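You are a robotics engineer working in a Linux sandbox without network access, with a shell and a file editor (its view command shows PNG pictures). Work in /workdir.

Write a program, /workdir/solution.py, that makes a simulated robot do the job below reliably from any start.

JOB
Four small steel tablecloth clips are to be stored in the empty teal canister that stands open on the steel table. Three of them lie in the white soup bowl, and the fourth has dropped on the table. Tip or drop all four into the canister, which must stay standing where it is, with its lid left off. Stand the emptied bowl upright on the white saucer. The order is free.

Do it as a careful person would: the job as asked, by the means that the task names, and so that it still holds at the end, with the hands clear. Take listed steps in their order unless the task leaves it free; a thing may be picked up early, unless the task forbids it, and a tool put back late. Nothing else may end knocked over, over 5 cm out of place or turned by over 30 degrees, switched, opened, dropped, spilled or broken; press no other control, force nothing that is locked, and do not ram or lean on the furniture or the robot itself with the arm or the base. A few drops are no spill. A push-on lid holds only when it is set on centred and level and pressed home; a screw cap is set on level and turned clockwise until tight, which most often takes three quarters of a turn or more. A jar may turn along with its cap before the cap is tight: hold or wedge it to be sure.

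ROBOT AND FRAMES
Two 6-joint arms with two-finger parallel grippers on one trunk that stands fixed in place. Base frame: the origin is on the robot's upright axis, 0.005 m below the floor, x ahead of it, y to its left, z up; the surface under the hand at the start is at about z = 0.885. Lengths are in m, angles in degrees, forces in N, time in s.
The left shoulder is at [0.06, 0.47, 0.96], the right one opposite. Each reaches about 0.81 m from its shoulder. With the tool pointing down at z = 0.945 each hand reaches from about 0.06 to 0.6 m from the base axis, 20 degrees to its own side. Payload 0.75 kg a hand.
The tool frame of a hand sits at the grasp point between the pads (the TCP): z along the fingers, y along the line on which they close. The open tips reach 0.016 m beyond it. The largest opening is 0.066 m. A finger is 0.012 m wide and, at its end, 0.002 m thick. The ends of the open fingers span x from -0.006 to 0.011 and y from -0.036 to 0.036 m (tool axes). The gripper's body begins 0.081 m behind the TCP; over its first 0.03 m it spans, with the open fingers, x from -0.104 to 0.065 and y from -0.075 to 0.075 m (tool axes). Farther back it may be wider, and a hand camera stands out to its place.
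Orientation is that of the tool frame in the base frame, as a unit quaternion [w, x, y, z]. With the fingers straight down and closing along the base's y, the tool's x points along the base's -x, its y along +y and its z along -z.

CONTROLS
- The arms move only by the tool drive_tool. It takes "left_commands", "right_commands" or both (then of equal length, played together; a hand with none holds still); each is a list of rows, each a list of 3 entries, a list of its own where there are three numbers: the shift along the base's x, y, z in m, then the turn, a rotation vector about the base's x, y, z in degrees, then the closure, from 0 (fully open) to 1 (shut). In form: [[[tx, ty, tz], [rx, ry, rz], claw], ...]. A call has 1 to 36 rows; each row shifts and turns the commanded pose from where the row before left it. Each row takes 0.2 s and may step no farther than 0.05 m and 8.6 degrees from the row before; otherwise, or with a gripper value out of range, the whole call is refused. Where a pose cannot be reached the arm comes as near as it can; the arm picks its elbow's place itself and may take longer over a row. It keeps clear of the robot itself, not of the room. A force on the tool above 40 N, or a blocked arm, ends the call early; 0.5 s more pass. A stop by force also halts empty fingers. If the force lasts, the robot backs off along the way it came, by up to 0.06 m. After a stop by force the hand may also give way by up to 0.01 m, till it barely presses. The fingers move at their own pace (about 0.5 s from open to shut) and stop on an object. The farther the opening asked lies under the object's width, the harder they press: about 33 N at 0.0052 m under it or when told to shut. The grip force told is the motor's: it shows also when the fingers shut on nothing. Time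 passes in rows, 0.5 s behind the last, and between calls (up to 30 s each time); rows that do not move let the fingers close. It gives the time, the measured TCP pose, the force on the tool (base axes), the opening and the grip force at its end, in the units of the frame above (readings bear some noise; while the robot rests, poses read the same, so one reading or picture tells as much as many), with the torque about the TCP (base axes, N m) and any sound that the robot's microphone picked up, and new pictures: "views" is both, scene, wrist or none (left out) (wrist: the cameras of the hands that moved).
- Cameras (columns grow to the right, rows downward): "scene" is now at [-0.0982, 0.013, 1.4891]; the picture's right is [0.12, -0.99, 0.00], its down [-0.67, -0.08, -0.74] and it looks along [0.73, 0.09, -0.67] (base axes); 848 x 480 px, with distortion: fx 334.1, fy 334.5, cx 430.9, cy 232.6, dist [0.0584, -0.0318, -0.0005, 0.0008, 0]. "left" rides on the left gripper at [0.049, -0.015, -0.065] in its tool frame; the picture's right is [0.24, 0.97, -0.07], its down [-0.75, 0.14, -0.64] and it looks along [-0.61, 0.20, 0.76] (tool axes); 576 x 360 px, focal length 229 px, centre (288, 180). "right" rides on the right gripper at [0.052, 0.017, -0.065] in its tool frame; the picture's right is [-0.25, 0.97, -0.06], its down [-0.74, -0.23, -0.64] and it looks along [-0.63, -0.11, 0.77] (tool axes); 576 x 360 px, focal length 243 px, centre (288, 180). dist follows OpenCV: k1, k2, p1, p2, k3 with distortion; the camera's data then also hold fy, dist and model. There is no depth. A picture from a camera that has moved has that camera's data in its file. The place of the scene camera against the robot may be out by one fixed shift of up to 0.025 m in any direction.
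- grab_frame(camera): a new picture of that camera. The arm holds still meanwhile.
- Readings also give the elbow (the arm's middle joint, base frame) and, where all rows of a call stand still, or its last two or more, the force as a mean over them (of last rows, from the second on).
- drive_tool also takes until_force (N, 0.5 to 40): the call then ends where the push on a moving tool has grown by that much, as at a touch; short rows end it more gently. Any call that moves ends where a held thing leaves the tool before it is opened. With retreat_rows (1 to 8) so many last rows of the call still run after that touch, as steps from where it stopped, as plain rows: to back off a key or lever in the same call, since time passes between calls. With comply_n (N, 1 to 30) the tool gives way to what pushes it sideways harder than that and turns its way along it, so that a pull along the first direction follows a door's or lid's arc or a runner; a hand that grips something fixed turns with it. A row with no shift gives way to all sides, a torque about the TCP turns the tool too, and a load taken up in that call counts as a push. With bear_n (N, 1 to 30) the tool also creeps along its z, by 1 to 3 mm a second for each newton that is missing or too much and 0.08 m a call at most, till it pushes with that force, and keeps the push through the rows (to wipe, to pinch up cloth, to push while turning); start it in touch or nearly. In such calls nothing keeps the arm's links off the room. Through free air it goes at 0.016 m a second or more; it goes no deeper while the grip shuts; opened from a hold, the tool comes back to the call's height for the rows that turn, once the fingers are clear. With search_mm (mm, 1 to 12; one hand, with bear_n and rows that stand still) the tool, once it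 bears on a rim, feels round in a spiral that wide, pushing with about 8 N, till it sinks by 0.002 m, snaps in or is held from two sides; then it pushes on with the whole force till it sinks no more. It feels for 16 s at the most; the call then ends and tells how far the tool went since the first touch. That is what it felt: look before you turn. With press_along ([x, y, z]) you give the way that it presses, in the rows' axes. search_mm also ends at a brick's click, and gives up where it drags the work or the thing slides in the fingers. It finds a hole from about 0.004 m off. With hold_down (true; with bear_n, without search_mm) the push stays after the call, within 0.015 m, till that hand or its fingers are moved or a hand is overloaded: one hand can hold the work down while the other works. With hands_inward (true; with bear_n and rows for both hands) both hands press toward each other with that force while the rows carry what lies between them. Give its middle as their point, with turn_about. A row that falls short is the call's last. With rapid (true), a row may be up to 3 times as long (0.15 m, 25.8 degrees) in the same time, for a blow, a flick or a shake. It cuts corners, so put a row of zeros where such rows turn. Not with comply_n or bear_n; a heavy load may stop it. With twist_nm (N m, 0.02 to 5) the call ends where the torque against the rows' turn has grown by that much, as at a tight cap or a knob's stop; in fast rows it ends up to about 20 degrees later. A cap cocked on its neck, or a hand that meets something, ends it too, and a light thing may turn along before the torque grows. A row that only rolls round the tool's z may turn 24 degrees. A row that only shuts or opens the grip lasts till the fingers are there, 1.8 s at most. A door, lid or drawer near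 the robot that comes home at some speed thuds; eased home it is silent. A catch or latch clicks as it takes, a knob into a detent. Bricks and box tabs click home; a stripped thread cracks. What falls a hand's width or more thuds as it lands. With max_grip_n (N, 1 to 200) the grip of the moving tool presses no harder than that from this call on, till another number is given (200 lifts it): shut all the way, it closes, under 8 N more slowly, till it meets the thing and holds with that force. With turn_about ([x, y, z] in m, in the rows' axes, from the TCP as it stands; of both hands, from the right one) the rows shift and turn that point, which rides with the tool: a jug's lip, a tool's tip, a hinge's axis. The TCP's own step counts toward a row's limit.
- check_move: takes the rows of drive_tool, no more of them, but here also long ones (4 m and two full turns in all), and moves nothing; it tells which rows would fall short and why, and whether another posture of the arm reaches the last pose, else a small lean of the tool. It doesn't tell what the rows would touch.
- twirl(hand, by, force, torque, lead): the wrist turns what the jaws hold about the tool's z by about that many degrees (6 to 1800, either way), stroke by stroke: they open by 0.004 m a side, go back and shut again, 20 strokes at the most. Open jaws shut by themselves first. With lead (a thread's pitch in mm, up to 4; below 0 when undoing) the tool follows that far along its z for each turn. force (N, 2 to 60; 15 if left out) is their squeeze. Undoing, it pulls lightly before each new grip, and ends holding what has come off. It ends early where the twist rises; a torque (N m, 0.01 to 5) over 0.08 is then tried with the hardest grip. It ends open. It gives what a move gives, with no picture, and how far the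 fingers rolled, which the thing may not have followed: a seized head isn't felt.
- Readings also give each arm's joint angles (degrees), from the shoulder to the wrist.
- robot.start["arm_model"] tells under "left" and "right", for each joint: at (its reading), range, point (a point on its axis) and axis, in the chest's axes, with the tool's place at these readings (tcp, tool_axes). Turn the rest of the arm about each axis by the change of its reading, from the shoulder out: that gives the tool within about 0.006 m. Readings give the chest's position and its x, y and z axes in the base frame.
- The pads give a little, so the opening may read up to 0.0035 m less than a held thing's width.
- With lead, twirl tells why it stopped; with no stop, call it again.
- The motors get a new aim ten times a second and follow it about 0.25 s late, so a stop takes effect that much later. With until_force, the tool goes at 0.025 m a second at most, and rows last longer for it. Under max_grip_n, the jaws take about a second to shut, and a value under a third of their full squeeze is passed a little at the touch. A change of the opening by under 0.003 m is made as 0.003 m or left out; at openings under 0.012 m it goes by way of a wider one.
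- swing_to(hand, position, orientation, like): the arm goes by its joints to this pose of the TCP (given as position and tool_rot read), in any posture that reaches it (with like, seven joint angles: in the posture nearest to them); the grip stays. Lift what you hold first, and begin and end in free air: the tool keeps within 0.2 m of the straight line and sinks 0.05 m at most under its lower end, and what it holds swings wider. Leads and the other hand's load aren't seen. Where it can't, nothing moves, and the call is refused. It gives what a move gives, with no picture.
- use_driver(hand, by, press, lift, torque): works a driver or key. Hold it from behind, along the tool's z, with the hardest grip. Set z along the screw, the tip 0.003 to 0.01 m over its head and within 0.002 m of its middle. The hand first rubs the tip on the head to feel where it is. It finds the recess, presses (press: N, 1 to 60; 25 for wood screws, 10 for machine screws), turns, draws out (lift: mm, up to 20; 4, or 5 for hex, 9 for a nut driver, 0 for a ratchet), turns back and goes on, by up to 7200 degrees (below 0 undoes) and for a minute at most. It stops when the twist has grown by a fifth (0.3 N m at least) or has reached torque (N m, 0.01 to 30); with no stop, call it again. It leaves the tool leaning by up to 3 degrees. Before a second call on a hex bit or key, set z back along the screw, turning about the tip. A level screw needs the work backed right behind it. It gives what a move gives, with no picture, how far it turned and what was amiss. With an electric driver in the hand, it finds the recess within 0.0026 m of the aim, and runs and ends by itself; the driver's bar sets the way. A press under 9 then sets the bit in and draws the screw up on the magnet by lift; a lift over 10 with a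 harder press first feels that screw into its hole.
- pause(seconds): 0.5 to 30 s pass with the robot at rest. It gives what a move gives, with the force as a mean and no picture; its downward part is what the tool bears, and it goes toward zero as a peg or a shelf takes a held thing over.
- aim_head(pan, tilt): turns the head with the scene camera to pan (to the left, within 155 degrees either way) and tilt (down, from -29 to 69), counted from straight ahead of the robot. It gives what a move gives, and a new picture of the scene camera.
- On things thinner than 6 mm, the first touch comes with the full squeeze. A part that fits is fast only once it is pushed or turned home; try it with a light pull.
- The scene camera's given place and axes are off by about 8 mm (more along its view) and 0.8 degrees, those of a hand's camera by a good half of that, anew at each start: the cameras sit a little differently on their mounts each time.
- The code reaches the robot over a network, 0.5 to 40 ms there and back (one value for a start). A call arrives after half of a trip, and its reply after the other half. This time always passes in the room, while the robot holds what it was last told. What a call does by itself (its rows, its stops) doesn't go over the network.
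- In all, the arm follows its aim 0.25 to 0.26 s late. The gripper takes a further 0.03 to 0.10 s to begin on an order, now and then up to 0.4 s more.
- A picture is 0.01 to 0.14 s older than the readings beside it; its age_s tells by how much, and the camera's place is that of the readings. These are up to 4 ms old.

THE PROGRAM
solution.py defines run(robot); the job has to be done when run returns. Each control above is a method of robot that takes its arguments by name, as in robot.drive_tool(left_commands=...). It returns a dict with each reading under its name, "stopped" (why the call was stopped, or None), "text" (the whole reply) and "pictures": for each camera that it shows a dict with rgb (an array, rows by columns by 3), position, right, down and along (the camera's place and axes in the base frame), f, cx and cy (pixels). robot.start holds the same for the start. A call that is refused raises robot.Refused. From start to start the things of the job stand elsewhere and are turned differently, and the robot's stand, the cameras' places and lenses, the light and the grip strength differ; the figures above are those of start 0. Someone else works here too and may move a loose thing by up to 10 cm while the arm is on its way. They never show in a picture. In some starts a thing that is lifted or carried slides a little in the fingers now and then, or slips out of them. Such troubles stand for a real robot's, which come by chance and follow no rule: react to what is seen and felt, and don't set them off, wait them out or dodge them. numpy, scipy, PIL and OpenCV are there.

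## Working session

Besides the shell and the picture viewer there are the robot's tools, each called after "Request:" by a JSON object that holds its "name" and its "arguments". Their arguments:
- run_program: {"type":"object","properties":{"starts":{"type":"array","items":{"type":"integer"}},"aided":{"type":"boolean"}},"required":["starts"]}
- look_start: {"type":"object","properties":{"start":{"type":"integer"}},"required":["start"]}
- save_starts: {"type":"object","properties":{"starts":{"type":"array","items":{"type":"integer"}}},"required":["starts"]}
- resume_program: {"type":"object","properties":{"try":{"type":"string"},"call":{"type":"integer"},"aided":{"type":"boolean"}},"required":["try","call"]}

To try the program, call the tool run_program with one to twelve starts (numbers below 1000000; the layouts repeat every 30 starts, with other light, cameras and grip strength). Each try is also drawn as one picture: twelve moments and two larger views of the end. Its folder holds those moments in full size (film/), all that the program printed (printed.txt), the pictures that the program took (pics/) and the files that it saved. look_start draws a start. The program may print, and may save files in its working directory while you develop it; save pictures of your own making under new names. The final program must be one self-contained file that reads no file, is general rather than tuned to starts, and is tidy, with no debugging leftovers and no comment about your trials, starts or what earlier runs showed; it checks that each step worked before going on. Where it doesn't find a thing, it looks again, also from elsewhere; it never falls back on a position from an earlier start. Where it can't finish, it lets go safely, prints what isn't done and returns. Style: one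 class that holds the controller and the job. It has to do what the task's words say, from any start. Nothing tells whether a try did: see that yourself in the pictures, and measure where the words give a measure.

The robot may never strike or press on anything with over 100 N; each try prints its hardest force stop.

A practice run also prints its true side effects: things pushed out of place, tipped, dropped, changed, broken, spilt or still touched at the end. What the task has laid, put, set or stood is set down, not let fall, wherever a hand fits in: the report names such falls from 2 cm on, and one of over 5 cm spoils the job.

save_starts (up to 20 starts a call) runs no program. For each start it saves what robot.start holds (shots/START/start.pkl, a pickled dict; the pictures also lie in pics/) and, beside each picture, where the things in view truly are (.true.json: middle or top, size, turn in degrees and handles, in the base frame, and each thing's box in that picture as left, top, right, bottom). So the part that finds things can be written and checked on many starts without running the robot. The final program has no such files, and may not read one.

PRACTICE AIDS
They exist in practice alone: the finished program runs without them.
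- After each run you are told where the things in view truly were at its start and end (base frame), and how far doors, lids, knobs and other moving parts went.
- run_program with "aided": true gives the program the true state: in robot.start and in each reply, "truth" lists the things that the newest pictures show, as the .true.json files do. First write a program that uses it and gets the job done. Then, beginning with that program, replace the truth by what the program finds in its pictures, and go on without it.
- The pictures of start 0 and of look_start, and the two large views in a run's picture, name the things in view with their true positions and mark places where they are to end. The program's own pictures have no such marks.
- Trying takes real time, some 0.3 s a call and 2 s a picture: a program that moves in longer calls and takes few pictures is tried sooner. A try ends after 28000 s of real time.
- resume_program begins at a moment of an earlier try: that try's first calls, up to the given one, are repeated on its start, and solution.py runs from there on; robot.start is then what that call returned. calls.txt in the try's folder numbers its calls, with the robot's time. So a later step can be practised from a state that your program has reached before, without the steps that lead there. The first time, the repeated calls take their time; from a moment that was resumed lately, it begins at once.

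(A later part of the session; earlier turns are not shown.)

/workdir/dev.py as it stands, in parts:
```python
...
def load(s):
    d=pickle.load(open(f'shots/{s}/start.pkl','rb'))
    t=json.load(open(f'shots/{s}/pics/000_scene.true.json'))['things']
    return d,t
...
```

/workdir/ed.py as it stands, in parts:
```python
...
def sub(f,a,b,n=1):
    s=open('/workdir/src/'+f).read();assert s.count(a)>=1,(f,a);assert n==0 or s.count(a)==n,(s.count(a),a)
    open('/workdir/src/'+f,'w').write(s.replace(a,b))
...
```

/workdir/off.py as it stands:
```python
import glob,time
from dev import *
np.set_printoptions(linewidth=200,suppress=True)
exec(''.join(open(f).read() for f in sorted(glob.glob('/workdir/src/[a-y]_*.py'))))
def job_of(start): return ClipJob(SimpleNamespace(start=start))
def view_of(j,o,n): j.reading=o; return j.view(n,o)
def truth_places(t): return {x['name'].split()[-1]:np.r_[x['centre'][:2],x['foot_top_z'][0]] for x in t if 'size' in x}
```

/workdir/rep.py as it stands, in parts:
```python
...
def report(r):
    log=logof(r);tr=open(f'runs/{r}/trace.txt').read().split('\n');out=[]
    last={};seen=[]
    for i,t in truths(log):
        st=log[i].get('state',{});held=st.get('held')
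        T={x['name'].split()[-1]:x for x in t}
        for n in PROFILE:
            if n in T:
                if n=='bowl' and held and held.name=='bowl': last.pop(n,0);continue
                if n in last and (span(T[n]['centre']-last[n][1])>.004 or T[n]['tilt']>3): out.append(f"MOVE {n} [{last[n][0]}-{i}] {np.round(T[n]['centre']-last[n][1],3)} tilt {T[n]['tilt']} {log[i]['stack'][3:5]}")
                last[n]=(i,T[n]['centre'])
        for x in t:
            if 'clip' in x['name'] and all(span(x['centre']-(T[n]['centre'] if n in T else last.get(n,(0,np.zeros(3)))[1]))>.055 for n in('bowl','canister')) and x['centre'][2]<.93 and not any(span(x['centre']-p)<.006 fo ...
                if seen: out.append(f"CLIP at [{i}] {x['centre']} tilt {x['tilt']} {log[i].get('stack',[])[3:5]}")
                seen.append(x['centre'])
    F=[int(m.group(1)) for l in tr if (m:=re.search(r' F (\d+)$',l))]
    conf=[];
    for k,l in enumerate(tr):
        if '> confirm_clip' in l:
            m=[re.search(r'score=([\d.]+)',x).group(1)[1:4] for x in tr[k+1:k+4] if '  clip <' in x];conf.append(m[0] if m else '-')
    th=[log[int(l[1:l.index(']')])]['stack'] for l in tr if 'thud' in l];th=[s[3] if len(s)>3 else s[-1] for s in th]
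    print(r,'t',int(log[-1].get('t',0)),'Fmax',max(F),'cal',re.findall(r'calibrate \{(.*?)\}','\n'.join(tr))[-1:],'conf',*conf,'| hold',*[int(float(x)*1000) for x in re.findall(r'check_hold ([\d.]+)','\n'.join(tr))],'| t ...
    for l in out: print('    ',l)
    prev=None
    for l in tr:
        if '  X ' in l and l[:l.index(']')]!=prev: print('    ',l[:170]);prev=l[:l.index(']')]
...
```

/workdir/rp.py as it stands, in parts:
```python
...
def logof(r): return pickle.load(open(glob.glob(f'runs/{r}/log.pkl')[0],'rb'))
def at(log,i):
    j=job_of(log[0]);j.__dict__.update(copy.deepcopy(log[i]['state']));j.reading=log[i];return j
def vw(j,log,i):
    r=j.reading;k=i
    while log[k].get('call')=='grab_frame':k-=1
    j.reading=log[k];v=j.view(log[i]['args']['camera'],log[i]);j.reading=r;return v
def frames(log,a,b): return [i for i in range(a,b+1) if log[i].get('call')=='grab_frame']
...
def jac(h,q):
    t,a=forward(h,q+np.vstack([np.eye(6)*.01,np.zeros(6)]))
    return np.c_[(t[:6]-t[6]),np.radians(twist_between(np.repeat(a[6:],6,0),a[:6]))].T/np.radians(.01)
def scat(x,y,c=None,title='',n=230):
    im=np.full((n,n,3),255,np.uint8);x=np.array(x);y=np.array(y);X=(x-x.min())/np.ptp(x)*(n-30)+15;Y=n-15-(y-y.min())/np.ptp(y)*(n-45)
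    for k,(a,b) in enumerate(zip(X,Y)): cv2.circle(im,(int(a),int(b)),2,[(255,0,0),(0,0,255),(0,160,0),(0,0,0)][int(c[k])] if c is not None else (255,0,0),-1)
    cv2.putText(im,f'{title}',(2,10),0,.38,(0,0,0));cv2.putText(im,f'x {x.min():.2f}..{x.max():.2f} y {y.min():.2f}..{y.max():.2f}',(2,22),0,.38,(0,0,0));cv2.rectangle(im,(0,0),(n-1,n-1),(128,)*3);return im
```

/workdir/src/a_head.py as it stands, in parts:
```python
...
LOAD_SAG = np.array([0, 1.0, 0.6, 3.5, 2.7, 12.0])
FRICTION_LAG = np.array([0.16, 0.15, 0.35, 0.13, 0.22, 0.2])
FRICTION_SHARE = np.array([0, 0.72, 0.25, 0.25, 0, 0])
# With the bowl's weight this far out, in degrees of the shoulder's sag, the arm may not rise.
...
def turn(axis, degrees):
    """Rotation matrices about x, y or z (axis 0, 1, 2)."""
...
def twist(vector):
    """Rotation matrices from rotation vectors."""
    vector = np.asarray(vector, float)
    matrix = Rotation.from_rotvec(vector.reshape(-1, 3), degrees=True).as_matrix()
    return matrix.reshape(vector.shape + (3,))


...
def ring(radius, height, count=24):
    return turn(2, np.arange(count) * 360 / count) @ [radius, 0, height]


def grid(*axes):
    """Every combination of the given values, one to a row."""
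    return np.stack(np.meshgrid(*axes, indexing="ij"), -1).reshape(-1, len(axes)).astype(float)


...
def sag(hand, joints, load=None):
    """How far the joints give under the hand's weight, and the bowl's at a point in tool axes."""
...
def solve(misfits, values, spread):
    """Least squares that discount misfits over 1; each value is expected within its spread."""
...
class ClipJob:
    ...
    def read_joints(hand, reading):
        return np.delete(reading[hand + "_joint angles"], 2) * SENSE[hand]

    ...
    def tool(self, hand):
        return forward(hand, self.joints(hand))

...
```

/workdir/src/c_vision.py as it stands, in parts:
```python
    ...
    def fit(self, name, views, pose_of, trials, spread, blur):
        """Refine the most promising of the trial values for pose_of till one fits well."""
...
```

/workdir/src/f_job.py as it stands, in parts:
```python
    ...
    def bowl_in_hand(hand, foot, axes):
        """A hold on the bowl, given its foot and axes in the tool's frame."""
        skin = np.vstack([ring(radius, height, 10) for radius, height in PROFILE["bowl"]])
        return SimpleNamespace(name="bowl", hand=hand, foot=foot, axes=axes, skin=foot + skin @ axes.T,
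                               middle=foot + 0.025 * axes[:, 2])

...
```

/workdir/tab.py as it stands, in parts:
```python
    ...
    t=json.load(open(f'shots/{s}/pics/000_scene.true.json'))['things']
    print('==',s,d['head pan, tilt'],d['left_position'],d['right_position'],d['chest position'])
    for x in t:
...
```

View /workdir/v/a.png

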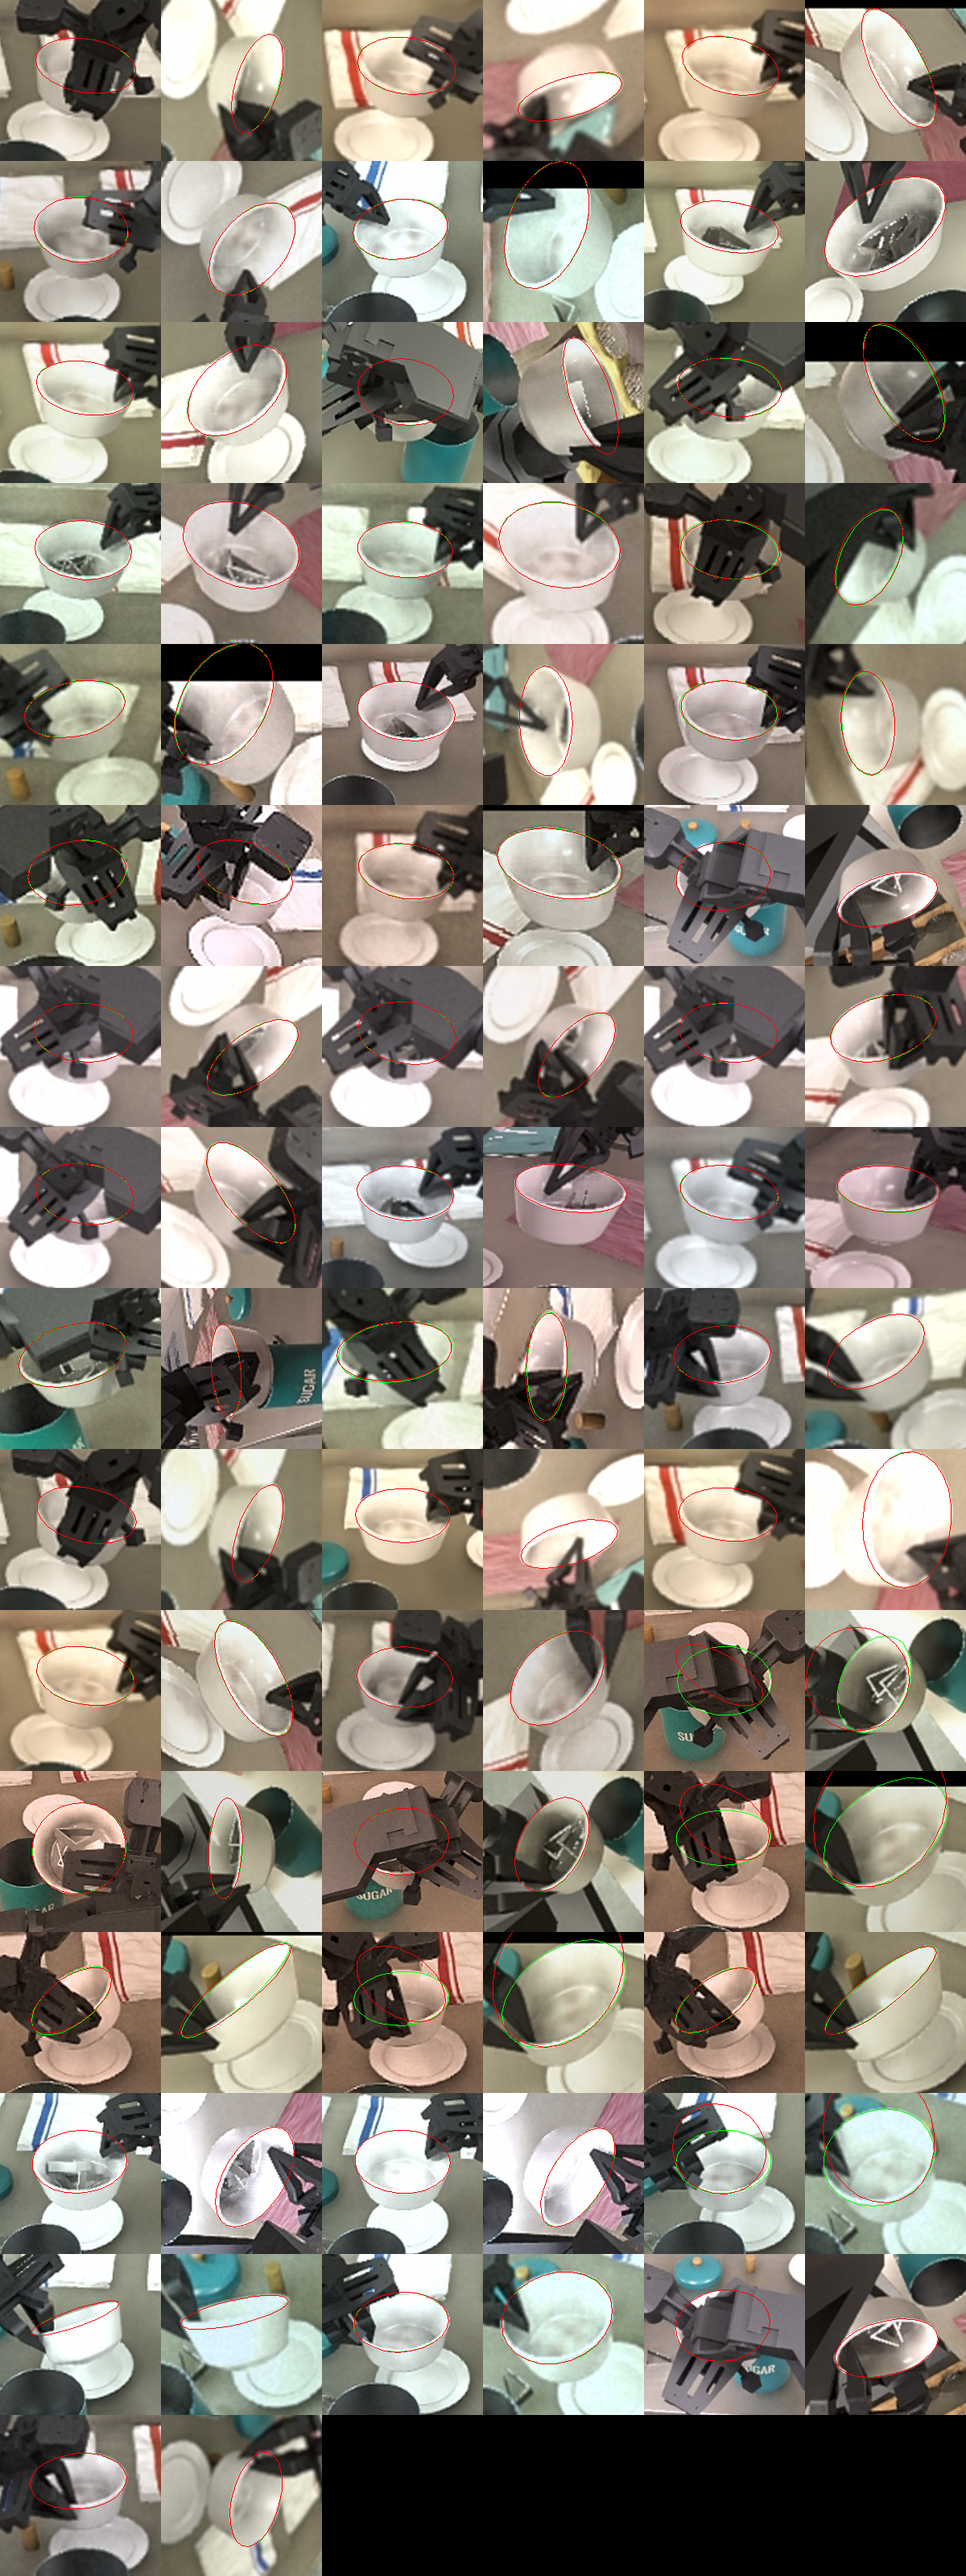

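```bash
cd /workdir && cat > t17.py <<'E'
from rp import *
from multiprocessing import Pool
def one(r):
    r=r.split('/')[1];log=logof(r);h0=None;out=[];rng=np.random.default_rng(1)
    for i,e in enumerate(log):
        st=e.get('state')
        if not(st and st['held'] and st['held'].name=='bowl'): h0=None;continue
        h0=h0 or st['held']
        if e.get('call')=='grab_frame' and e['args']['camera']=='scene':
            j=at(log,i);j.held=h0;k=i
            while log[k].get('call')=='grab_frame':k-=1
            j.reading=log[k];tcp,tool=j.tool(h0.hand)
            if (tool@h0.axes)[2,2]<.95: continue
            views=[vw(j,log,m) for m in frames(log,i,i+1)];ref=None
            for ang in (0,8,15,25):
                R=twist(ang*h0.axes@turn(2,rng.uniform(0,360))[:,0]);h=j.bowl_in_hand(h0.hand,R@h0.foot-(ang>0)*.004*h0.axes[:,2],R@h0.axes)
                def pose_of(values):
                    t=twist(values[...,3:]);return tcp+(values[...,:3]+t@h.foot)@tool.T,tool@t@h.axes
                sp=np.array([0.005, 0.003, 0.006, 7, 14, 7])
                a=j.fit('bowl',views,pose_of,np.zeros((1,6)),sp,.004)
                b=j.fit('bowl',views,pose_of,grid([0], [0], [-0.006, 0, 0.006], [-8, 0, 8], [-12,-6,0,6,12], [-8, 0, 8]),sp,.004)
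                c=j.fit('bowl',views,pose_of,grid([0], [0], [-0.006, 0, 0.006, 0.012], [-8, 0, 8], np.arange(-30, 31, 6), [-8, 0, 8]),sp,.004)
                ref=ref or a
                er=lambda x:np.linalg.norm(x.foot+ring(.062,.055)@x.axes.T-(ref.foot+.055*ref.axes[:,2]+0)-(ring(.062,0)@x.axes.T-np.outer(ring(.062,0)@x.axes.T@ref.axes[:,2],ref.axes[:,2])),axis=1).max()
                out.append([ang]+[v for x in(a,b,c) for v in (x.support,er(x))])
    return out
with Pool(4) as p: D=np.array(sum(p.map(one,sorted(glob.glob('runs/012*/log.pkl')+glob.glob('runs/007*/log.pkl')+glob.glob('runs/006*/log.pkl'))),[]))
np.save('D.npy',D)
for ang in(0,8,15,25):
    d=D[D[:,0]==ang];print(ang,len(d))
    for k,n in enumerate(['null','mid','wide']):
        bad=d[:,2+2*k]>.01;print('  ',n,'bad',bad.sum(),'support of bad',np.sort(d[bad,1+2*k]).round(2)[-12:])
E
nproc; time python3 t17.py
```

```text
2
0 63
   null bad 0 support of bad []
   mid bad 1 support of bad [0.82]
   wide bad 4 support of bad [0.74 0.78 0.88 0.92]
8 63
   null bad 5 support of bad [0.34 0.38 0.39 0.47 0.84]
   mid bad 1 support of bad [0.58]
   wide bad 3 support of bad [0.77 0.78 0.94]
15 63
   null bad 29 support of bad [0.38 0.39 0.4  0.4  0.4  0.42 0.46 0.5  0.5  0.52 0.53 0.88]
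   mid bad 1 support of bad [0.89]
   wide bad 3 support of bad [0.79 0.89 0.89]
25 63
   null bad 57 support of bad [0.52 0.52 0.53 0.53 0.55 0.57 0.58 0.6  0.63 0.7  0.72 0.8 ]
   mid bad 23 support of bad [0.51 0.52 0.56 0.58 0.59 0.59 0.62 0.64 0.7  0.77 0.81 0.9 ]
   wide bad 7 support of bad [0.38 0.46 0.54 0.68 0.7  0.85 0.9 ]
real	0m35.479s
user	1m6.348s
sys	0m1.032s
```

```bash
cd /workdir && for s in 10 4; do awk '/> pour/{p=1} /> stand_bowl/{p=0} p' runs/012_start$s/trace.txt | grep -v 'fit\|follow' | cut -c1-130 | head -42; done
```

```text
[52] > pour
[53]     drive travel right err [-0.2 -0.6 -5.1] [-0.2 -0.4  1.7  0.8 -1.2 -0.5] h 0.206 gap 0.0078 F 32
[55]    check_hold 0.0047 0.2s
[56]     drive settle right err [ 1.  -0.1  0.6] [-0.1  0.4 -0.8 -0.1  0.7  0.4] h 0.196 gap 0.0078 F 27
[57]     drive pour right err [-0.1  3.1 -1.2] [ 0.1  0.8 -1.3  0.3  0.6 -0.1] h 0.220 gap 0.0078 F 37
[58]     drive pour right err [ 1.3 -0.8  1.7] [-0.2 -0.4  0.4  0.1 -0.6 -0.3] h 0.239 gap 0.0078 F 23
[61]     drive pour right err [-1.3 -0.5 -0.2] [ 0.2 -0.4  1.  -0.6 -0.2  0.6] h 0.246 gap 0.0078 F 24
[62]     drive pour right err [1.3 0.7 1. ] [-0.1  0.5 -1.1  0.4  0.1 -0.8] h 0.254 gap 0.0078 F 20
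[63]    ! None ['heard: thud']
[63]     drive pour right err [-1.5 -0.2 -2.3] [ 0.1 -0.3  1.  -0.2  0.1  0.6] h 0.254 gap 0.0075 F 3
[64]     drive pour right err [-0.1  0.1 -0.1] [-0.   0.   0.  -0.1  0.  -0. ] h 0.250 gap 0.0075 F 7
[65]     drive pour right err [ 1.2  1.3 -2.1] [-0.1  0.4 -0.6  0.2 -0.3 -0.1] h 0.238 gap 0.0075 F 11
[66]     drive pour right err [-2.7  2.4  0.8] [ 0.2  0.4 -0.8 -0.3 -0.1 -1. ] h 0.241 gap 0.0075 F 16
[67]    ! stopped in row 26 (right hand): the force on the tool passed its limit at 40 N (the readings are from after the stop); t
[67]   X drive RuntimeError('stopped in row 26 (right hand): the force on the tool passed its limit at 40 N (the readings are from
[67]   X pour RuntimeError('stopped in row 26 (right hand): the force on the tool passed its limit at 40 N (the readings are from 
[67] > pour
[68]    ! stopped in row 3 (right hand): the force on the tool passed its limit at 40 N (the readings are from after the stop); th
[68]   X drive RuntimeError('stopped in row 3 (right hand): the force on the tool passed its limit at 40 N (the readings are from 
[69]    ! stopped in row 4 (right hand): the force on the tool passed its limit at 40 N (the readings are from after the stop); th
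[69]   X drive RuntimeError('stopped in row 4 (right hand): the force on the tool passed its limit at 40 N (the readings are from 
[70]    ! stopped in row 4 (right hand): the force on the tool passed its limit at 40 N (the readings are from after the stop); th
[70]   X drive RuntimeError('stopped in row 4 (right hand): the force on the tool passed its limit at 40 N (the readings are from 
[70]   X pour RuntimeError('stopped in row 4 (right hand): the force on the tool passed its limit at 40 N (the readings are from a
[70] > pour
[71]     drive travel right err [-0.4  2.   5.5] [ 0.2 -0.2 -0.4 -0.3 -0.4  0.7] h 0.216 gap 0.0075 F 10
[73]    check_hold 0.0056 0.1s
[74]     drive settle right err [ 0.7 -0.1  4. ] [-0.1  0.1 -0.8  0.2  0.4 -0.1] h 0.199 gap 0.0075 F 11
[75]     drive pour right err [ 0.3 -0.6 -2.1] [-0.  -0.2  0.7 -0.3 -0.5  0.3] h 0.218 gap 0.0075 F 37
[76]     drive pour right err [-2.6  0.5  0.4] [ 0.3 -0.  -0.  -0.2  0.4 -0. ] h 0.237 gap 0.0075 F 24
[79]     drive pour right err [ 1.2 -0.5  2.1] [-0.2 -0.5  0.7 -0.3 -0.8  0.3] h 0.248 gap 0.0075 F 13
[80]     drive pour right err [ 0.4  0.6 -3.4] [ 0.   0.7 -0.7  0.1  0.5 -0.5] h 0.249 gap 0.0075 F 36
[81]     drive pour right err [-0.6 -0.8  0.4] [ 0.  -0.5  0.7  0.2 -0.2  0.2] h 0.256 gap 0.0075 F 3
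[82]     drive pour right err [-0.7 -0.4  0.1] [ 0.  -0.3  0.5 -0.1  0.1  0.1] h 0.250 gap 0.0075 F 7
[83]     drive pour right err [ 0.   1.  -3.7] [ 0.   0.4 -0.2  0.1  0.  -0. ] h 0.237 gap 0.0075 F 15
[84]     drive pour right err [-1.   0.6  0.4] [ 0.   0.1 -0.1 -0.4  0.  -0.1] h 0.241 gap 0.0075 F 34
[85]    ! stopped in row 20 (right hand): the force on the tool passed its limit at 40 N (the readings are from after the stop); t
[85]   X drive RuntimeError('stopped in row 20 (right hand): the force on the tool passed its limit at 40 N (the readings are from
[85]   X pour RuntimeError('stopped in row 20 (right hand): the force on the tool passed its limit at 40 N (the readings are from 
[85] > let_go
[85] > hand_over
[87]     drive travel right err [-2.6  0.6 -1.6] [ 0.1 -0.3  1.   0.4 -0.5 -0.6] h 0.116 gap 0.0075 F 2
[50] > pour
[52]     drive travel right err [ 0.   0.6 -1. ] [-0.1  0.4 -0.5  0.3  0.4 -0.2] h 0.210 gap 0.0076 F 33
[54]    check_hold 0.0075 0.1s
[55]     drive settle right err [ 0.4 -0.1 -1.2] [-0.   0.1  0.  -0.1 -0.  -0.3] h 0.194 gap 0.0076 F 8
[56]     drive pour right err [-1.7 -0.3  6.8] [ 0.  -0.5 -0.3  0.3  0.2  0. ] h 0.227 gap 0.0076 F 39
[57]     drive settle right err [ 1.2  0.4 -4.7] [ 0.   0.1  0.7 -0.5 -0.7  0.1] h 0.216 gap 0.0073 F 2
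[58]     drive pour right err [-1.3 -1.1  5.7] [ 0.  -0.4 -0.4  0.5  0.4 -0.2] h 0.242 gap 0.0073 F 23
[61]    ! None ['heard: thud']
[61]     drive pour right err [ 1.3  2.1 -7.9] [ 0.1  1.2 -0.8 -0.1  0.6 -0.3] h 0.238 gap 0.0073 F 6
[62]     drive settle right err [-1.6 -1.4  8.4] [ 0.1 -1.   0.4 -0.1 -0.5  0.1] h 0.254 gap 0.0073 F 34
[63]     drive settle right err [ 0.6  1.3 -6.7] [-0.   0.5  0.1  0.2 -0.1  0. ] h 0.239 gap 0.0073 F 32
[64]     drive settle right err [ 0.  -2.5  7.3] [-0.  -0.6 -0.2 -0.   0.2 -0.1] h 0.253 gap 0.0073 F 11
[65]     drive settle right err [ 1.3  2.3 -4.4] [-0.   0.6 -0.2 -0.2 -0.3  0.2] h 0.241 gap 0.0073 F 4
[66]     drive pour right err [-0.4  0.  -3.2] [ 0.   0.   0.5 -0.1 -0.   0. ] h 0.249 gap 0.0073 F 6
[67]    ! None ['heard: thud']
[67]     drive pour right err [0.3 0.  0.9] [-0.   0.1 -0.6  0.5  0.1 -0.2] h 0.256 gap 0.0073 F 9
[68]     drive pour right err [ 0.5  0.7 -2.9] [-0.1  0.3  0.1 -0.3  0.1 -0. ] h 0.246 gap 0.0073 F 10
[69]     drive pour right err [-0.7 -0.7  1.4] [ 0.1 -0.4  0.4  0.3 -0.1 -0.2] h 0.241 gap 0.0073 F 3
[70]     drive pour right err [-2.   0.6  1.1] [ 0.1  0.1  0.  -0.5  0.2  0. ] h 0.241 gap 0.0073 F 27
[72]    ! stopped in row 1 (right hand): the force on the tool passed its limit at 40 N (the readings are from after the stop); th
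[72]   X drive RuntimeError('stopped in row 1 (right hand): the force on the tool passed its limit at 40 N (the readings are from 
[72]   X pour RuntimeError('stopped in row 1 (right hand): the force on the tool passed its limit at 40 N (the readings are from a
[72] > pour
[74]    check_hold 0.0093 0.2s
[75]     drive settle right err [-1.4  2.5 10.7] [ 0.2 -0.  -1.5  0.1  0.2  0.3] h 0.210 gap 0.0073 F 39
[76]     drive settle right err [-0.  -0.8 -1.4] [-0.1  0.2 -0.1  0.1  0.4  0.3] h 0.197 gap 0.0073 F 3
[77]    ! stopped in row 11 (right hand): the force on the tool passed its limit at 40 N (the readings are from after the stop); t
[77]   X drive RuntimeError('stopped in row 11 (right hand): the force on the tool passed its limit at 40 N (the readings are from
[77]   X pour RuntimeError('stopped in row 11 (right hand): the force on the tool passed its limit at 40 N (the readings are from 
[77] > pour
[77] > hand_over
[78]    ! stopped in row 3 (right hand): the force on the tool passed its limit at 40 N (the readings are from after the stop); th
[78]   X drive RuntimeError('stopped in row 3 (right hand): the force on the tool passed its limit at 40 N (the readings are from 
[79]    ! stopped in row 4 (right hand): the force on the tool passed its limit at 40 N (the readings are from after the stop); th
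[79]   X drive RuntimeError('stopped in row 4 (right hand): the force on the tool passed its limit at 40 N (the readings are from 
[80]    ! stopped in row 3 (right hand): the force on the tool passed its limit at 40 N (the readings are from after the stop); th
[80]   X drive RuntimeError('stopped in row 3 (right hand): the force on the tool passed its limit at 40 N (the readings are from 
[80]   X hand_over RuntimeError('stopped in row 3 (right hand): the force on the tool passed its limit at 40 N (the readings are f
[80]   X pour RuntimeError('stopped in row 3 (right hand): the force on the tool passed its limit at 40 N (the readings are from a
[80] > let_go
[80] > hand_over
[81]     drive travel right err [-0.4  1.   9.6] [-0.3 -0.7 -0.3  1.1  0.4  0.5] h 0.131 gap 0.0073 F 24
```

```bash
cd /workdir && cat > t18.py <<'E'
from rp import *
rows=[]
for r in sorted(glob.glob('runs/012*/log.pkl')+glob.glob('runs/007*/log.pkl')):
    r=r.split('/')[1];log=logof(r);j=job_of(log[0])
    for i,e in enumerate(log):
        if e.get('call')!='drive_tool': continue
        h='left' if 'left_commands' in e['args'] else 'right';q=j.read_joints(h,e);held=e['state']['held']
        b=bool(held and held.name=='bowl' and held.hand==h)
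        w=np.r_[e[h+'_ft_force'],e[h+'_wrist_torque']];J=jac(h,q);tau=J.T@w
        g=sag(h,q,(held.foot+.025*held.axes[:,2]) if b else None)
        rows.append(np.r_[q,tau,g,np.linalg.norm(w[:3]),b,bool(e['stopped']),h=='left'])
        if e['stopped'] or np.linalg.norm(w[:3])>36: print(r,i,e['stack'][3:5],bool(e['stopped']),b,'q',q.round(),'F',w[:3],'tau',tau.round(1))
D=np.array(rows);np.save('D.npy',D)
cv2.imwrite('v/a.png',np.hstack([scat(np.abs(D[:,12+k])+1e-3*np.random.rand(len(D)),D[:,6+k],D[:,19]+2*D[:,20],f'j{k}',200) for k in range(6)]))
E
python3 t18.py
```

```text
007_start41 135 ['see_to_table', 'confirm_clip'] True False q [ 34.  51.  36.  -2.  39. 104.] F [-27.6 -19.7  -6.3] tau [-0.8  2.8  6.   0.   4.6  0.1]
007_start43 142 ['see_to_table', 'confirm_clip'] True False q [-16.  51.  38. -39.  57. -96.] F [ 2.6 -1.5  4.6] tau [-0.4 -2.9 -2.  -0.5 -0.6  0.1]
007_start43 143 ['lift', 'drive'] False False q [-16.  51.  35. -38.  60. -99.] F [-35.2   9.9  -6.4] tau [-3.8  2.8  6.2  0.3  6.3 -0. ]
007_start43 158 ['see_to_table', 'confirm_clip'] True False q [-19.  49.  35. -26.  64. -86.] F [-11.6   3.2  -0.6] tau [-1.5  0.1  1.8 -0.1  2.3  0. ]
007_start43 159 ['lift', 'drive'] False False q [-19.  50.  32. -27.  67. -86.] F [-34.9  10.8  -7.5] tau [-3.6  3.3  6.6 -0.1  6.7  0. ]
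007_start43 185 ['see_to_table', 'confirm_clip'] True False q [-15.  48.  36. -36.  63. -74.] F [15.6 -1.8  4.3] tau [ 3.  -1.7 -3.  -0.1 -2.8 -0.1]
007_start45 153 ['see_to_table', 'confirm_clip'] False False q [-12.  42.  38.   6.  62. -51.] F [-34.6   6.5 -10.7] tau [ 0.2  4.1  7.9 -0.   6.5  0.1]
007_start47 52 ['see_to_bowl', 'take_bowl'] True True q [-52.  46.  51.   2.  48.  18.] F [-6.1  5.6 -3.3] tau [-0.9  2.7  3.2 -0.3  1.9 -0. ]
007_start47 53 ['pour', 'travel'] True True q [-52.  44.  53.   2.  50.  16.] F [-15.6  18.7  -5.1] tau [-0.3  4.7  7.6 -0.3  5.2 -0.1]
007_start47 54 ['pour', 'travel'] True True q [-55.  44.  52.   7.  56.  10.] F [-0.4  0.   1.1] tau [-0.2 -0.3  0.  -0.2  0.4 -0.1]
012_start1 157 ['drop_clip', 'glide'] False False q [-53.  42.  45.  -5.  34. -23.] F [ 22.8 -29.6   5.5] tau [ 0.8 -0.  -5.5 -0.  -4.4 -0.1]
012_start1 158 ['drop_clip', 'grip'] False False q [-54.  42.  45.  -4.  34. -24.] F [ 23.1 -28.6   5.8] tau [ 1.4 -0.3 -5.6  0.3 -4.4  0.1]
012_start1 159 ['drop_clip', 'glide'] False False q [-54.  45.  32.  -5.  44. -24.] F [-21.6  28.4 -11.4] tau [-0.7  3.1  6.3  0.1  5.4  0.1]
012_start10 57 ['pour', 'drive'] False True q [ 52.  32.  45. -13.  63.  11.] F [-19.3 -26.9 -17.1] tau [-2.3  5.6  9.4  0.1  6.9  0. ]
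012_start10 67 ['pour', 'drive'] True True q [ 50.  33.  37. -10.  69.   9.] F [-21.1 -26.8 -20.5] tau [-1.6  6.6  9.7  0.1  7.5 -0. ]
012_start10 68 ['pour', 'travel'] True True q [50. 32. 38. -9. 68.  9.] F [3.9 3.4 5.1] tau [-0.4 -2.  -2.1 -0.2 -1.2  0. ]
012_start10 69 ['pour', 'travel'] True True q [50. 32. 38. -8. 68.  8.] F [-21.4 -26.3 -22.4] tau [-1.2  7.4 10.4  0.1  7.6 -0. ]
012_start10 70 ['pour', 'travel'] True True q [49. 30. 39. -8. 66.  8.] F [3.8 3.8 5.5] tau [-0.1 -2.1 -2.2 -0.1 -1.3  0. ]
012_start10 75 ['pour', 'drive'] False True q [ 52.  32.  45. -14.  63.   9.] F [-19.  -26.6 -18.1] tau [-2.3  6.4  9.9  0.2  6.9 -0.1]
012_start10 85 ['pour', 'drive'] True True q [ 61.  37.  34. -40.  72.   6.] F [-10.8 -21.7 -12.7] tau [-3.4  2.9  5.   0.4  5.   0.1]
012_start4 56 ['pour', 'drive'] False True q [ 55.  31.  46. -11.  62.  10.] F [22.1 30.2  9.2] tau [ 0.8  0.2 -6.4 -0.2 -6.4 -0.1]
012_start4 72 ['pour', 'drive'] True True q [47. 35. 40. 15. 69.  8.] F [-17.1 -18.7 -12.9] tau [ 0.9  4.3  6.8 -0.4  5.2 -0. ]
012_start4 75 ['pour', 'settle'] False True q [47. 40. 30. 16. 77.  8.] F [-23.6 -25.3 -17.8] tau [ 1.5  6.3  8.6 -0.6  7.3 -0.1]
012_start4 77 ['pour', 'drive'] True True q [53. 38. 31. -4. 76.  7.] F [3.  4.1 1.6] tau [ 0.1 -0.5 -1.1 -0.2 -1.3 -0.1]
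012_start4 78 ['pour', 'hand_over'] True True q [52. 37. 31. -2. 75.  6.] F [-1.4 -3.6 -1.4] tau [-0.6 -0.1  0.4 -0.3  0.4 -0.1]
012_start4 79 ['pour', 'hand_over'] True True q [52. 36. 31. -1. 76.  4.] F [-20.9 -25.3 -20.2] tau [ 0.3  6.7  9.   0.1  7.2 -0.1]
012_start4 80 ['pour', 'hand_over'] True True q [51. 34. 32. -0. 75.  3.] F [5.3 3.8 6.3] tau [-1.  -2.2 -2.2 -0.3 -1.2 -0.1]
```

```bash
cd /workdir && cat > t19.py <<'E'
from rp import *
D=np.load('D.npy');q=D[:,:6];g=D[:,12:18];F=D[:,18];b=D[:,19];st=D[:,20];F=np.where(st>0,41,F)
x=(0.15+.72*np.abs(g[:,1]))/np.sin(np.radians(q[:,2]-11.2)/2)
cv2.imwrite('v/a.png',np.hstack([scat(q[:,2],F,b+2*st,'q3',500),scat(x,F,b+2*st,'model',500)]))
print(np.sort(x[st>0]).round(1))
E
python3 t19.py
```

```text
[ 5.1  5.2  5.5  6.1  6.4  6.7  6.8  7.1  7.1  7.3  7.4  7.6  8.8  9.3  9.8 10.1 10.3]
```

View /workdir/v/a.png

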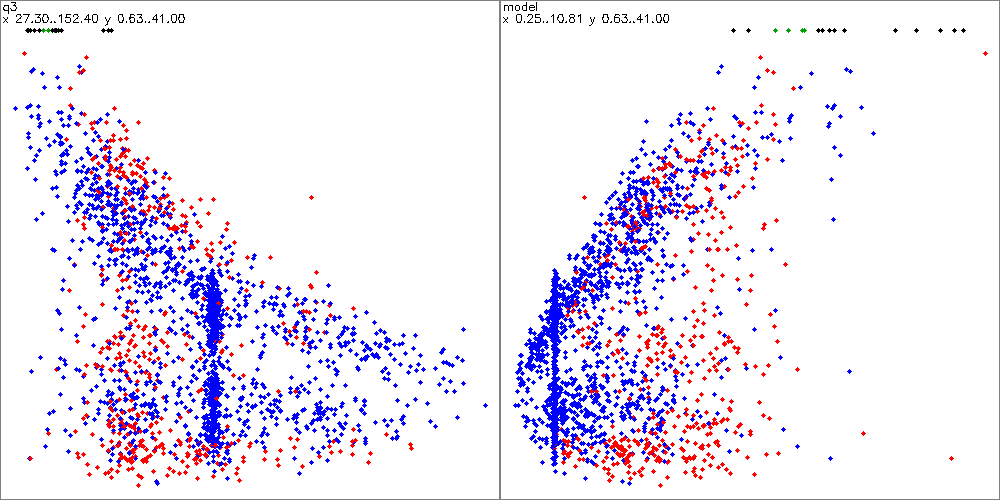

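```bash
cd /workdir && cat > t20.py <<'E'
from rp import *
import re
ims=[];A=[]
for n,r in enumerate(sorted(glob.glob('runs/012*/log.pkl'))):
    r=r.split('/')[1];log=logof(r);j=job_of(log[0]);rows=[]
    for l in open(f'runs/{r}/trace.txt'):
        m=re.match(r'\[(\d+)\]\s+drive (\w+) (\w+) err \[.*?\] \[(.*?)\]',l)
        if not m: continue
        i=int(m[1]);h=m[3];err=np.array(m[4].split(),float);e=log[i];st=e['state'];held=st['held'];q=j.read_joints(h,e)
        k=i-1
        while 'left_position' not in log[k]:k-=1
        b=bool(held and held.name=='bowl' and held.hand==h);g=sag(h,q,held.middle if b else None)
        rows.append([n,st['trend'][h][1],g[1],st['leads'][h][1]-err[1],b,err[1],(q-j.read_joints(h,log[k]))[1],['travel','glide','settle','pour','lift'].index(m[2])])
    D=np.array(rows);A.append(D)
    ims.append(scat(np.r_[D[:,2],-.2,2.6],np.r_[D[:,3],-5,1],np.r_[(D[:,1]>0)+2*D[:,4],0,0],r,300))
np.save('D.npy',np.vstack(A))
cv2.imwrite('v/a.png',np.vstack([np.hstack(ims[:4]),np.hstack(ims[4:])]))
E
python3 t20.py
```

```text
(no output)
```

View /workdir/v/a.png

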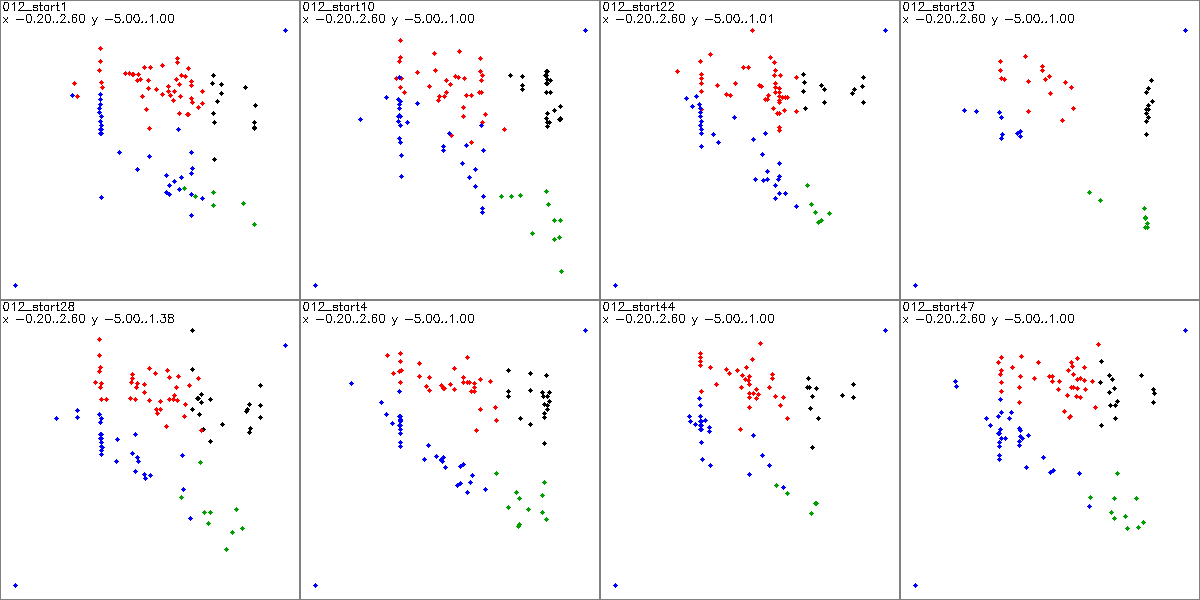

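```bash
cd /workdir && cat > t20.py <<'E'
from rp import *
import re
A=[]
for n,r in enumerate(sorted(glob.glob(f'runs/{sys.argv[1]}*/log.pkl'))):
    r=r.split('/')[1];log=logof(r);j=job_of(log[0]);prev={}
    for l in open(f'runs/{r}/trace.txt'):
        m=re.match(r'\[(\d+)\]\s+drive (\w+) (\w+) err \[(.*?)\] \[(.*?)\]',l)
        if 'stopped' in l: prev={}
        if not m: continue
        i=int(m[1]);h=m[3];err=np.array(m[5].split(),float);e=log[i];st=e['state'];held=st['held'];q=j.read_joints(h,e)
        b=bool(held and held.name=='bowl' and held.hand==h);g=sag(h,q,held.middle if b else None);t=st['trend'][h]
        x=np.array([t,t*np.abs(g),-g,st['leads'][h]])
        if h in prev: A.append((n,x-prev[h],err,m[2],np.linalg.norm(np.array(m[4].split(),float))))
        prev[h]=x
N=np.array([a[0] for a in A]);X=np.array([a[1] for a in A]);E=np.array([a[2] for a in A]);K=np.array([a[3] for a in A]);P=np.array([a[4] for a in A])
for sel,name in((K!='travel','slow'),(K=='travel','travel')):
  print(name,'pos err pct',np.percentile(P[sel],[50,90,99]).round(1))
  for k in range(6):
    y=(X[:,3,k]-E[:,k])[sel];M=X[sel,:3,k];c=np.linalg.solve(M.T@M+1e-3*np.eye(3),M.T@y);print(k,c.round(2),'rms',E[sel,k].std().round(2),'->',(y-M@c).std().round(2))
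for n in range(N.max()+1):
    s=(N==n)&(K!='travel');print(n,[round((X[s,3,k]-E[s,k])@X[s,3,k]/(X[s,3,k]@X[s,3,k]),2) for k in range(6)])
E
python3 t20.py 012
```

```text
slow pos err pct [ 2.1  7.  12.4]
0 [0.14 0.   0.  ] rms 0.13 -> 0.13
1 [0.48 0.48 0.98] rms 0.36 -> 0.31
2 [0.34 0.11 0.88] rms 0.51 -> 0.5
3 [0.03 0.35 0.92] rms 0.29 -> 0.28
4 [0.15 0.12 0.89] rms 0.37 -> 0.37
5 [0.11 0.22 0.78] rms 0.32 -> 0.31
travel pos err pct [2.2 4.4 7.4]
0 [0.17 0.   0.  ] rms 0.34 -> 0.34
1 [0.24 0.61 1.12] rms 0.41 -> 0.39
2 [0.27 0.23 0.08] rms 0.66 -> 0.64
3 [0.13 0.01 1.27] rms 0.35 -> 0.35
4 [0.23 0.03 1.  ] rms 0.46 -> 0.46
5 [0.16 0.09 0.44] rms 0.44 -> 0.44
0 [np.float64(0.97), np.float64(0.92), np.float64(0.86), np.float64(1.08), np.float64(0.35), np.float64(0.74)]
1 [np.float64(0.95), np.float64(0.97), np.float64(0.76), np.float64(0.88), np.float64(0.68), np.float64(0.61)]
2 [np.float64(1.09), np.float64(0.98), np.float64(0.88), np.float64(0.99), np.float64(0.74), np.float64(0.95)]
3 [np.float64(0.73), np.float64(0.86), np.float64(0.7), np.float64(0.68), np.float64(0.55), np.float64(1.02)]
4 [np.float64(0.81), np.float64(0.93), np.float64(0.93), np.float64(0.94), np.float64(1.16), np.float64(1.03)]
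5 [np.float64(0.86), np.float64(0.87), np.float64(0.95), np.float64(0.95), np.float64(0.91), np.float64(0.52)]
6 [np.float64(0.49), np.float64(0.97), np.float64(0.9), np.float64(0.72), np.float64(1.1), np.float64(0.57)]
7 [np.float64(0.8), np.float64(0.89), np.float64(0.72), np.float64(0.78), np.float64(1.27), np.float64(0.57)]
```

```bash
cd /workdir && cat ed.py && python3 - <<'E'
from ed import *
sub('a_head','FRICTION_LAG = np.array([0.16, 0.15, 0.35, 0.13, 0.22, 0.2])\nFRICTION_SHARE = np.array([0, 0.72, 0.25, 0.25, 0, 0])','FRICTION_LAG = np.array([0.15, 0.33, 0.32, 0.1, 0.17, 0.14])\nFRICTION_SHARE = np.array([0, 0.52, 0.12, 0.25, 0, 0])')
E
grep -n FRICTION src/a_head.py; awk '/> take_bowl/{p=1} /take_stock|inspect_bowl/{p=0} p' runs/012_start22/trace.txt | grep -v 'fit\|follow' | cut -c1-130 | head -42
```

```text
import re
def sub(f,a,b,n=1):
    s=open('/workdir/src/'+f).read();assert s.count(a)>=1,(f,a);assert n==0 or s.count(a)==n,(s.count(a),a)
    open('/workdir/src/'+f,'w').write(s.replace(a,b))
def method(f,name,new):
    s=open('/workdir/src/'+f).read()
    m=re.search(r'(    @staticmethod\n)?    def '+name+r'\(.*?\n(?=\n    (def |@|# -)|\n\ndef |\n?\Z)',s,re.S);assert m,name
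    open('/workdir/src/'+f,'w').write(s[:m.start()]+new+s[m.end()+(not new):])
33:FRICTION_LAG = np.array([0.16, 0.15, 0.35, 0.13, 0.22, 0.2])
34:FRICTION_SHARE = np.array([0, 0.72, 0.25, 0.25, 0, 0])
[42] > take_bowl
[42]    plan_bowl [<hand=right foot=[0.036, 0.041, 0.046]>,[arr(3, 6),arr(3, 6),arr(10, 6)]] 0.1s
[44]     drive travel left err [-0.3 -0.4  1.2] [-0.3 -0.  -0.1  0.6 -0.2 -0.5] h 0.411 gap 0.066 F 15
[45]    grip ('right', 0.03) 0.03 0.0
[46]     drive travel right err [ 3.  -1.  -1.4] [-0.   1.1 -1.8 -0.3  0.9  0.8] h 0.099 gap 0.03 F 22
[49]     drive glide right err [-1.7 -0.2 -6.8] [ 0.1  0.1  1.1 -0.2 -0.7 -0.3] h 0.067 gap 0.03 F 11
[50]     drive settle right err [0.5 1.1 3.1] [ 0.1  0.1 -0.6  0.1  0.4  0. ] h 0.077 gap 0.03 F 19
[51]     drive settle right err [-0.5  1.1 -1.1] [ 0.1  0.1  0.2  0.2 -0.1 -0.1] h 0.073 gap 0.03 F 12
[52]     drive glide right err [ 1.  -2.   2.5] [-0.2 -0.2  0.   0.1 -0.  -0.1] h 0.046 gap 0.03 F 8
[53]     drive settle right err [0.3 1.1 0.9] [ 0.2 -0.2  0.2 -0.1 -0.4 -0.1] h 0.045 gap 0.03 F 5
[54]    grip ('right', 0) 0.006 30.2
[55]     drive glide right err [-0.4  0.4  3.3] [ 0.2 -0.3 -0.2 -0.5  0.2 -0.1] h 0.072 gap 0.006 F 13
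[56]     drive glide right err [ 0.9 -1.8  0.2] [-0.1  0.1 -0.2 -0.3  0.1  0.1] h 0.119 gap 0.006 F 25
[56] > pour
[57]     drive travel right err [-0.7 -0.6 -0.4] [-0.1 -0.4  0.8  0.4 -0.5  0. ] h 0.211 gap 0.006 F 4
[59]    check_hold 0.0176 0.1s
[60]     drive settle right err [ 0.5  0.9 -1.5] [-0.   0.3 -0.2  0.4  0.1 -0.5] h 0.196 gap 0.006 F 28
[61]     drive pour right err [ 0.6 -0.7  3.6] [-0.2 -0.  -0.5  0.2  0.3  0.1] h 0.227 gap 0.006 F 29
[62]     drive pour right err [-1.2  1.1  1. ] [ 0.3 -0.1 -0.  -0.6  0.2  0.7] h 0.241 gap 0.006 F 24
[65]     drive pour right err [-0.5 -0.5 -0.1] [ 0.  -0.2  0.4 -0.3 -0.3  0.3] h 0.249 gap 0.0058 F 22
[66]     drive pour right err [ 1.2 -1.7 -3.7] [-0.3  0.1  0.3  0.5 -0.2 -0.5] h 0.252 gap 0.0056 F 16
[67]    ! None ['heard: thud']
[67]     drive pour right err [ 1.   2.4 -0.3] [ 0.1  0.5 -0.4 -0.3  0.   0. ] h 0.258 gap 0.0056 F 3
[68]     drive pour right err [-0.2 -0.  -1.1] [ 0.1  0.1 -0.   0.2  0.2  0.2] h 0.251 gap 0.0056 F 4
[69]     drive pour right err [-0.7 -0.9  1. ] [ 0.  -0.3  0.2 -0.   0.   0.1] h 0.242 gap 0.0054 F 2
[70]     drive pour right err [-0.6 -0.1 -0.4] [ 0.  -0.1  0.2 -0.1  0.  -0.1] h 0.241 gap 0.0054 F 9
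[72]     drive pour right err [-0.2 -0.1  0.3] [ 0.1  0.  -0.1 -0.2  0.1  0.1] h 0.217 gap 0.0042 F 2
[72] > stand_bowl
[73]     drive travel right err [-0.  -0.2 -1.9] [ 0.1 -0.1  0.6 -0.2 -0.6 -0. ] h 0.127 gap 0.0042 F 5
[75]    check_hold 0.0087 0.1s
[76]     drive travel right err [ 1.1 -0.5  1.5] [-0.2  0.  -0.3  0.4  0.  -0.3] h 0.131 gap 0.0042 F 29
[77]     drive glide right err [-0.4  0.3 -1.6] [ 0.   0.2 -0.2  0.1  0.3 -0. ] h 0.078 gap 0.0042 F 29
[78]     drive glide right err [-0.9  0.   0.4] [ 0.  -0.2  0.2  0.   0.   0.1] h 0.055 gap 0.0042 F 6
[79]     drive glide right err [1.2 0.9 6.8] [ 0.1 -0.4 -0.3 -0.4 -0.1  0.4] h 0.055 gap 0.0042 F 13
[80]    grip ('right', 0.015199999999999998) 0.0152 0.1
[81]    grip ('right', 0.0262) 0.0264 0.0
[82]     drive glide right err [1.1 0.7 6.8] [-0.   0.  -1.3  0.4  0.9 -0.5] h 0.123 gap 0.0264 F 25
[84]     drive travel left err [-0.2  0.8  0.1] [ 0.1 -0.  -0.   0.1  0.1  0. ] h 0.318 gap 0.066 F 15
[84]    grip ('left', 0.066) 0.066 0.2
[85]     drive travel right err [ 0.1 -3.1 -1.3] [-0.7 -0.2  0.5 -0.  -0.4 -0.8] h 0.317 gap 0.0264 F 14
[86]    grip ('right', 0.066) 0.066 0.0
[88]     drive travel right err [-0.   1.9  0.4] [ 0.2  0.3 -0.7 -0.   0.3  0.1] h 0.232 gap 0.066 F 25Traceback (most recent call last):
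  File "<stdin>", line 2, in <module>
  File "/workdir/ed.py", line 3, in sub
    s=open('/workdir/src/'+f).read();assert s.count(a)>=1,(f,a);assert n==0 or s.count(a)==n,(s.count(a),a)
      ~~~~^^^^^^^^^^^^^^^^^^^
FileNotFoundError: [Errno 2] No such file or directory: '/workdir/src/a_head'
```

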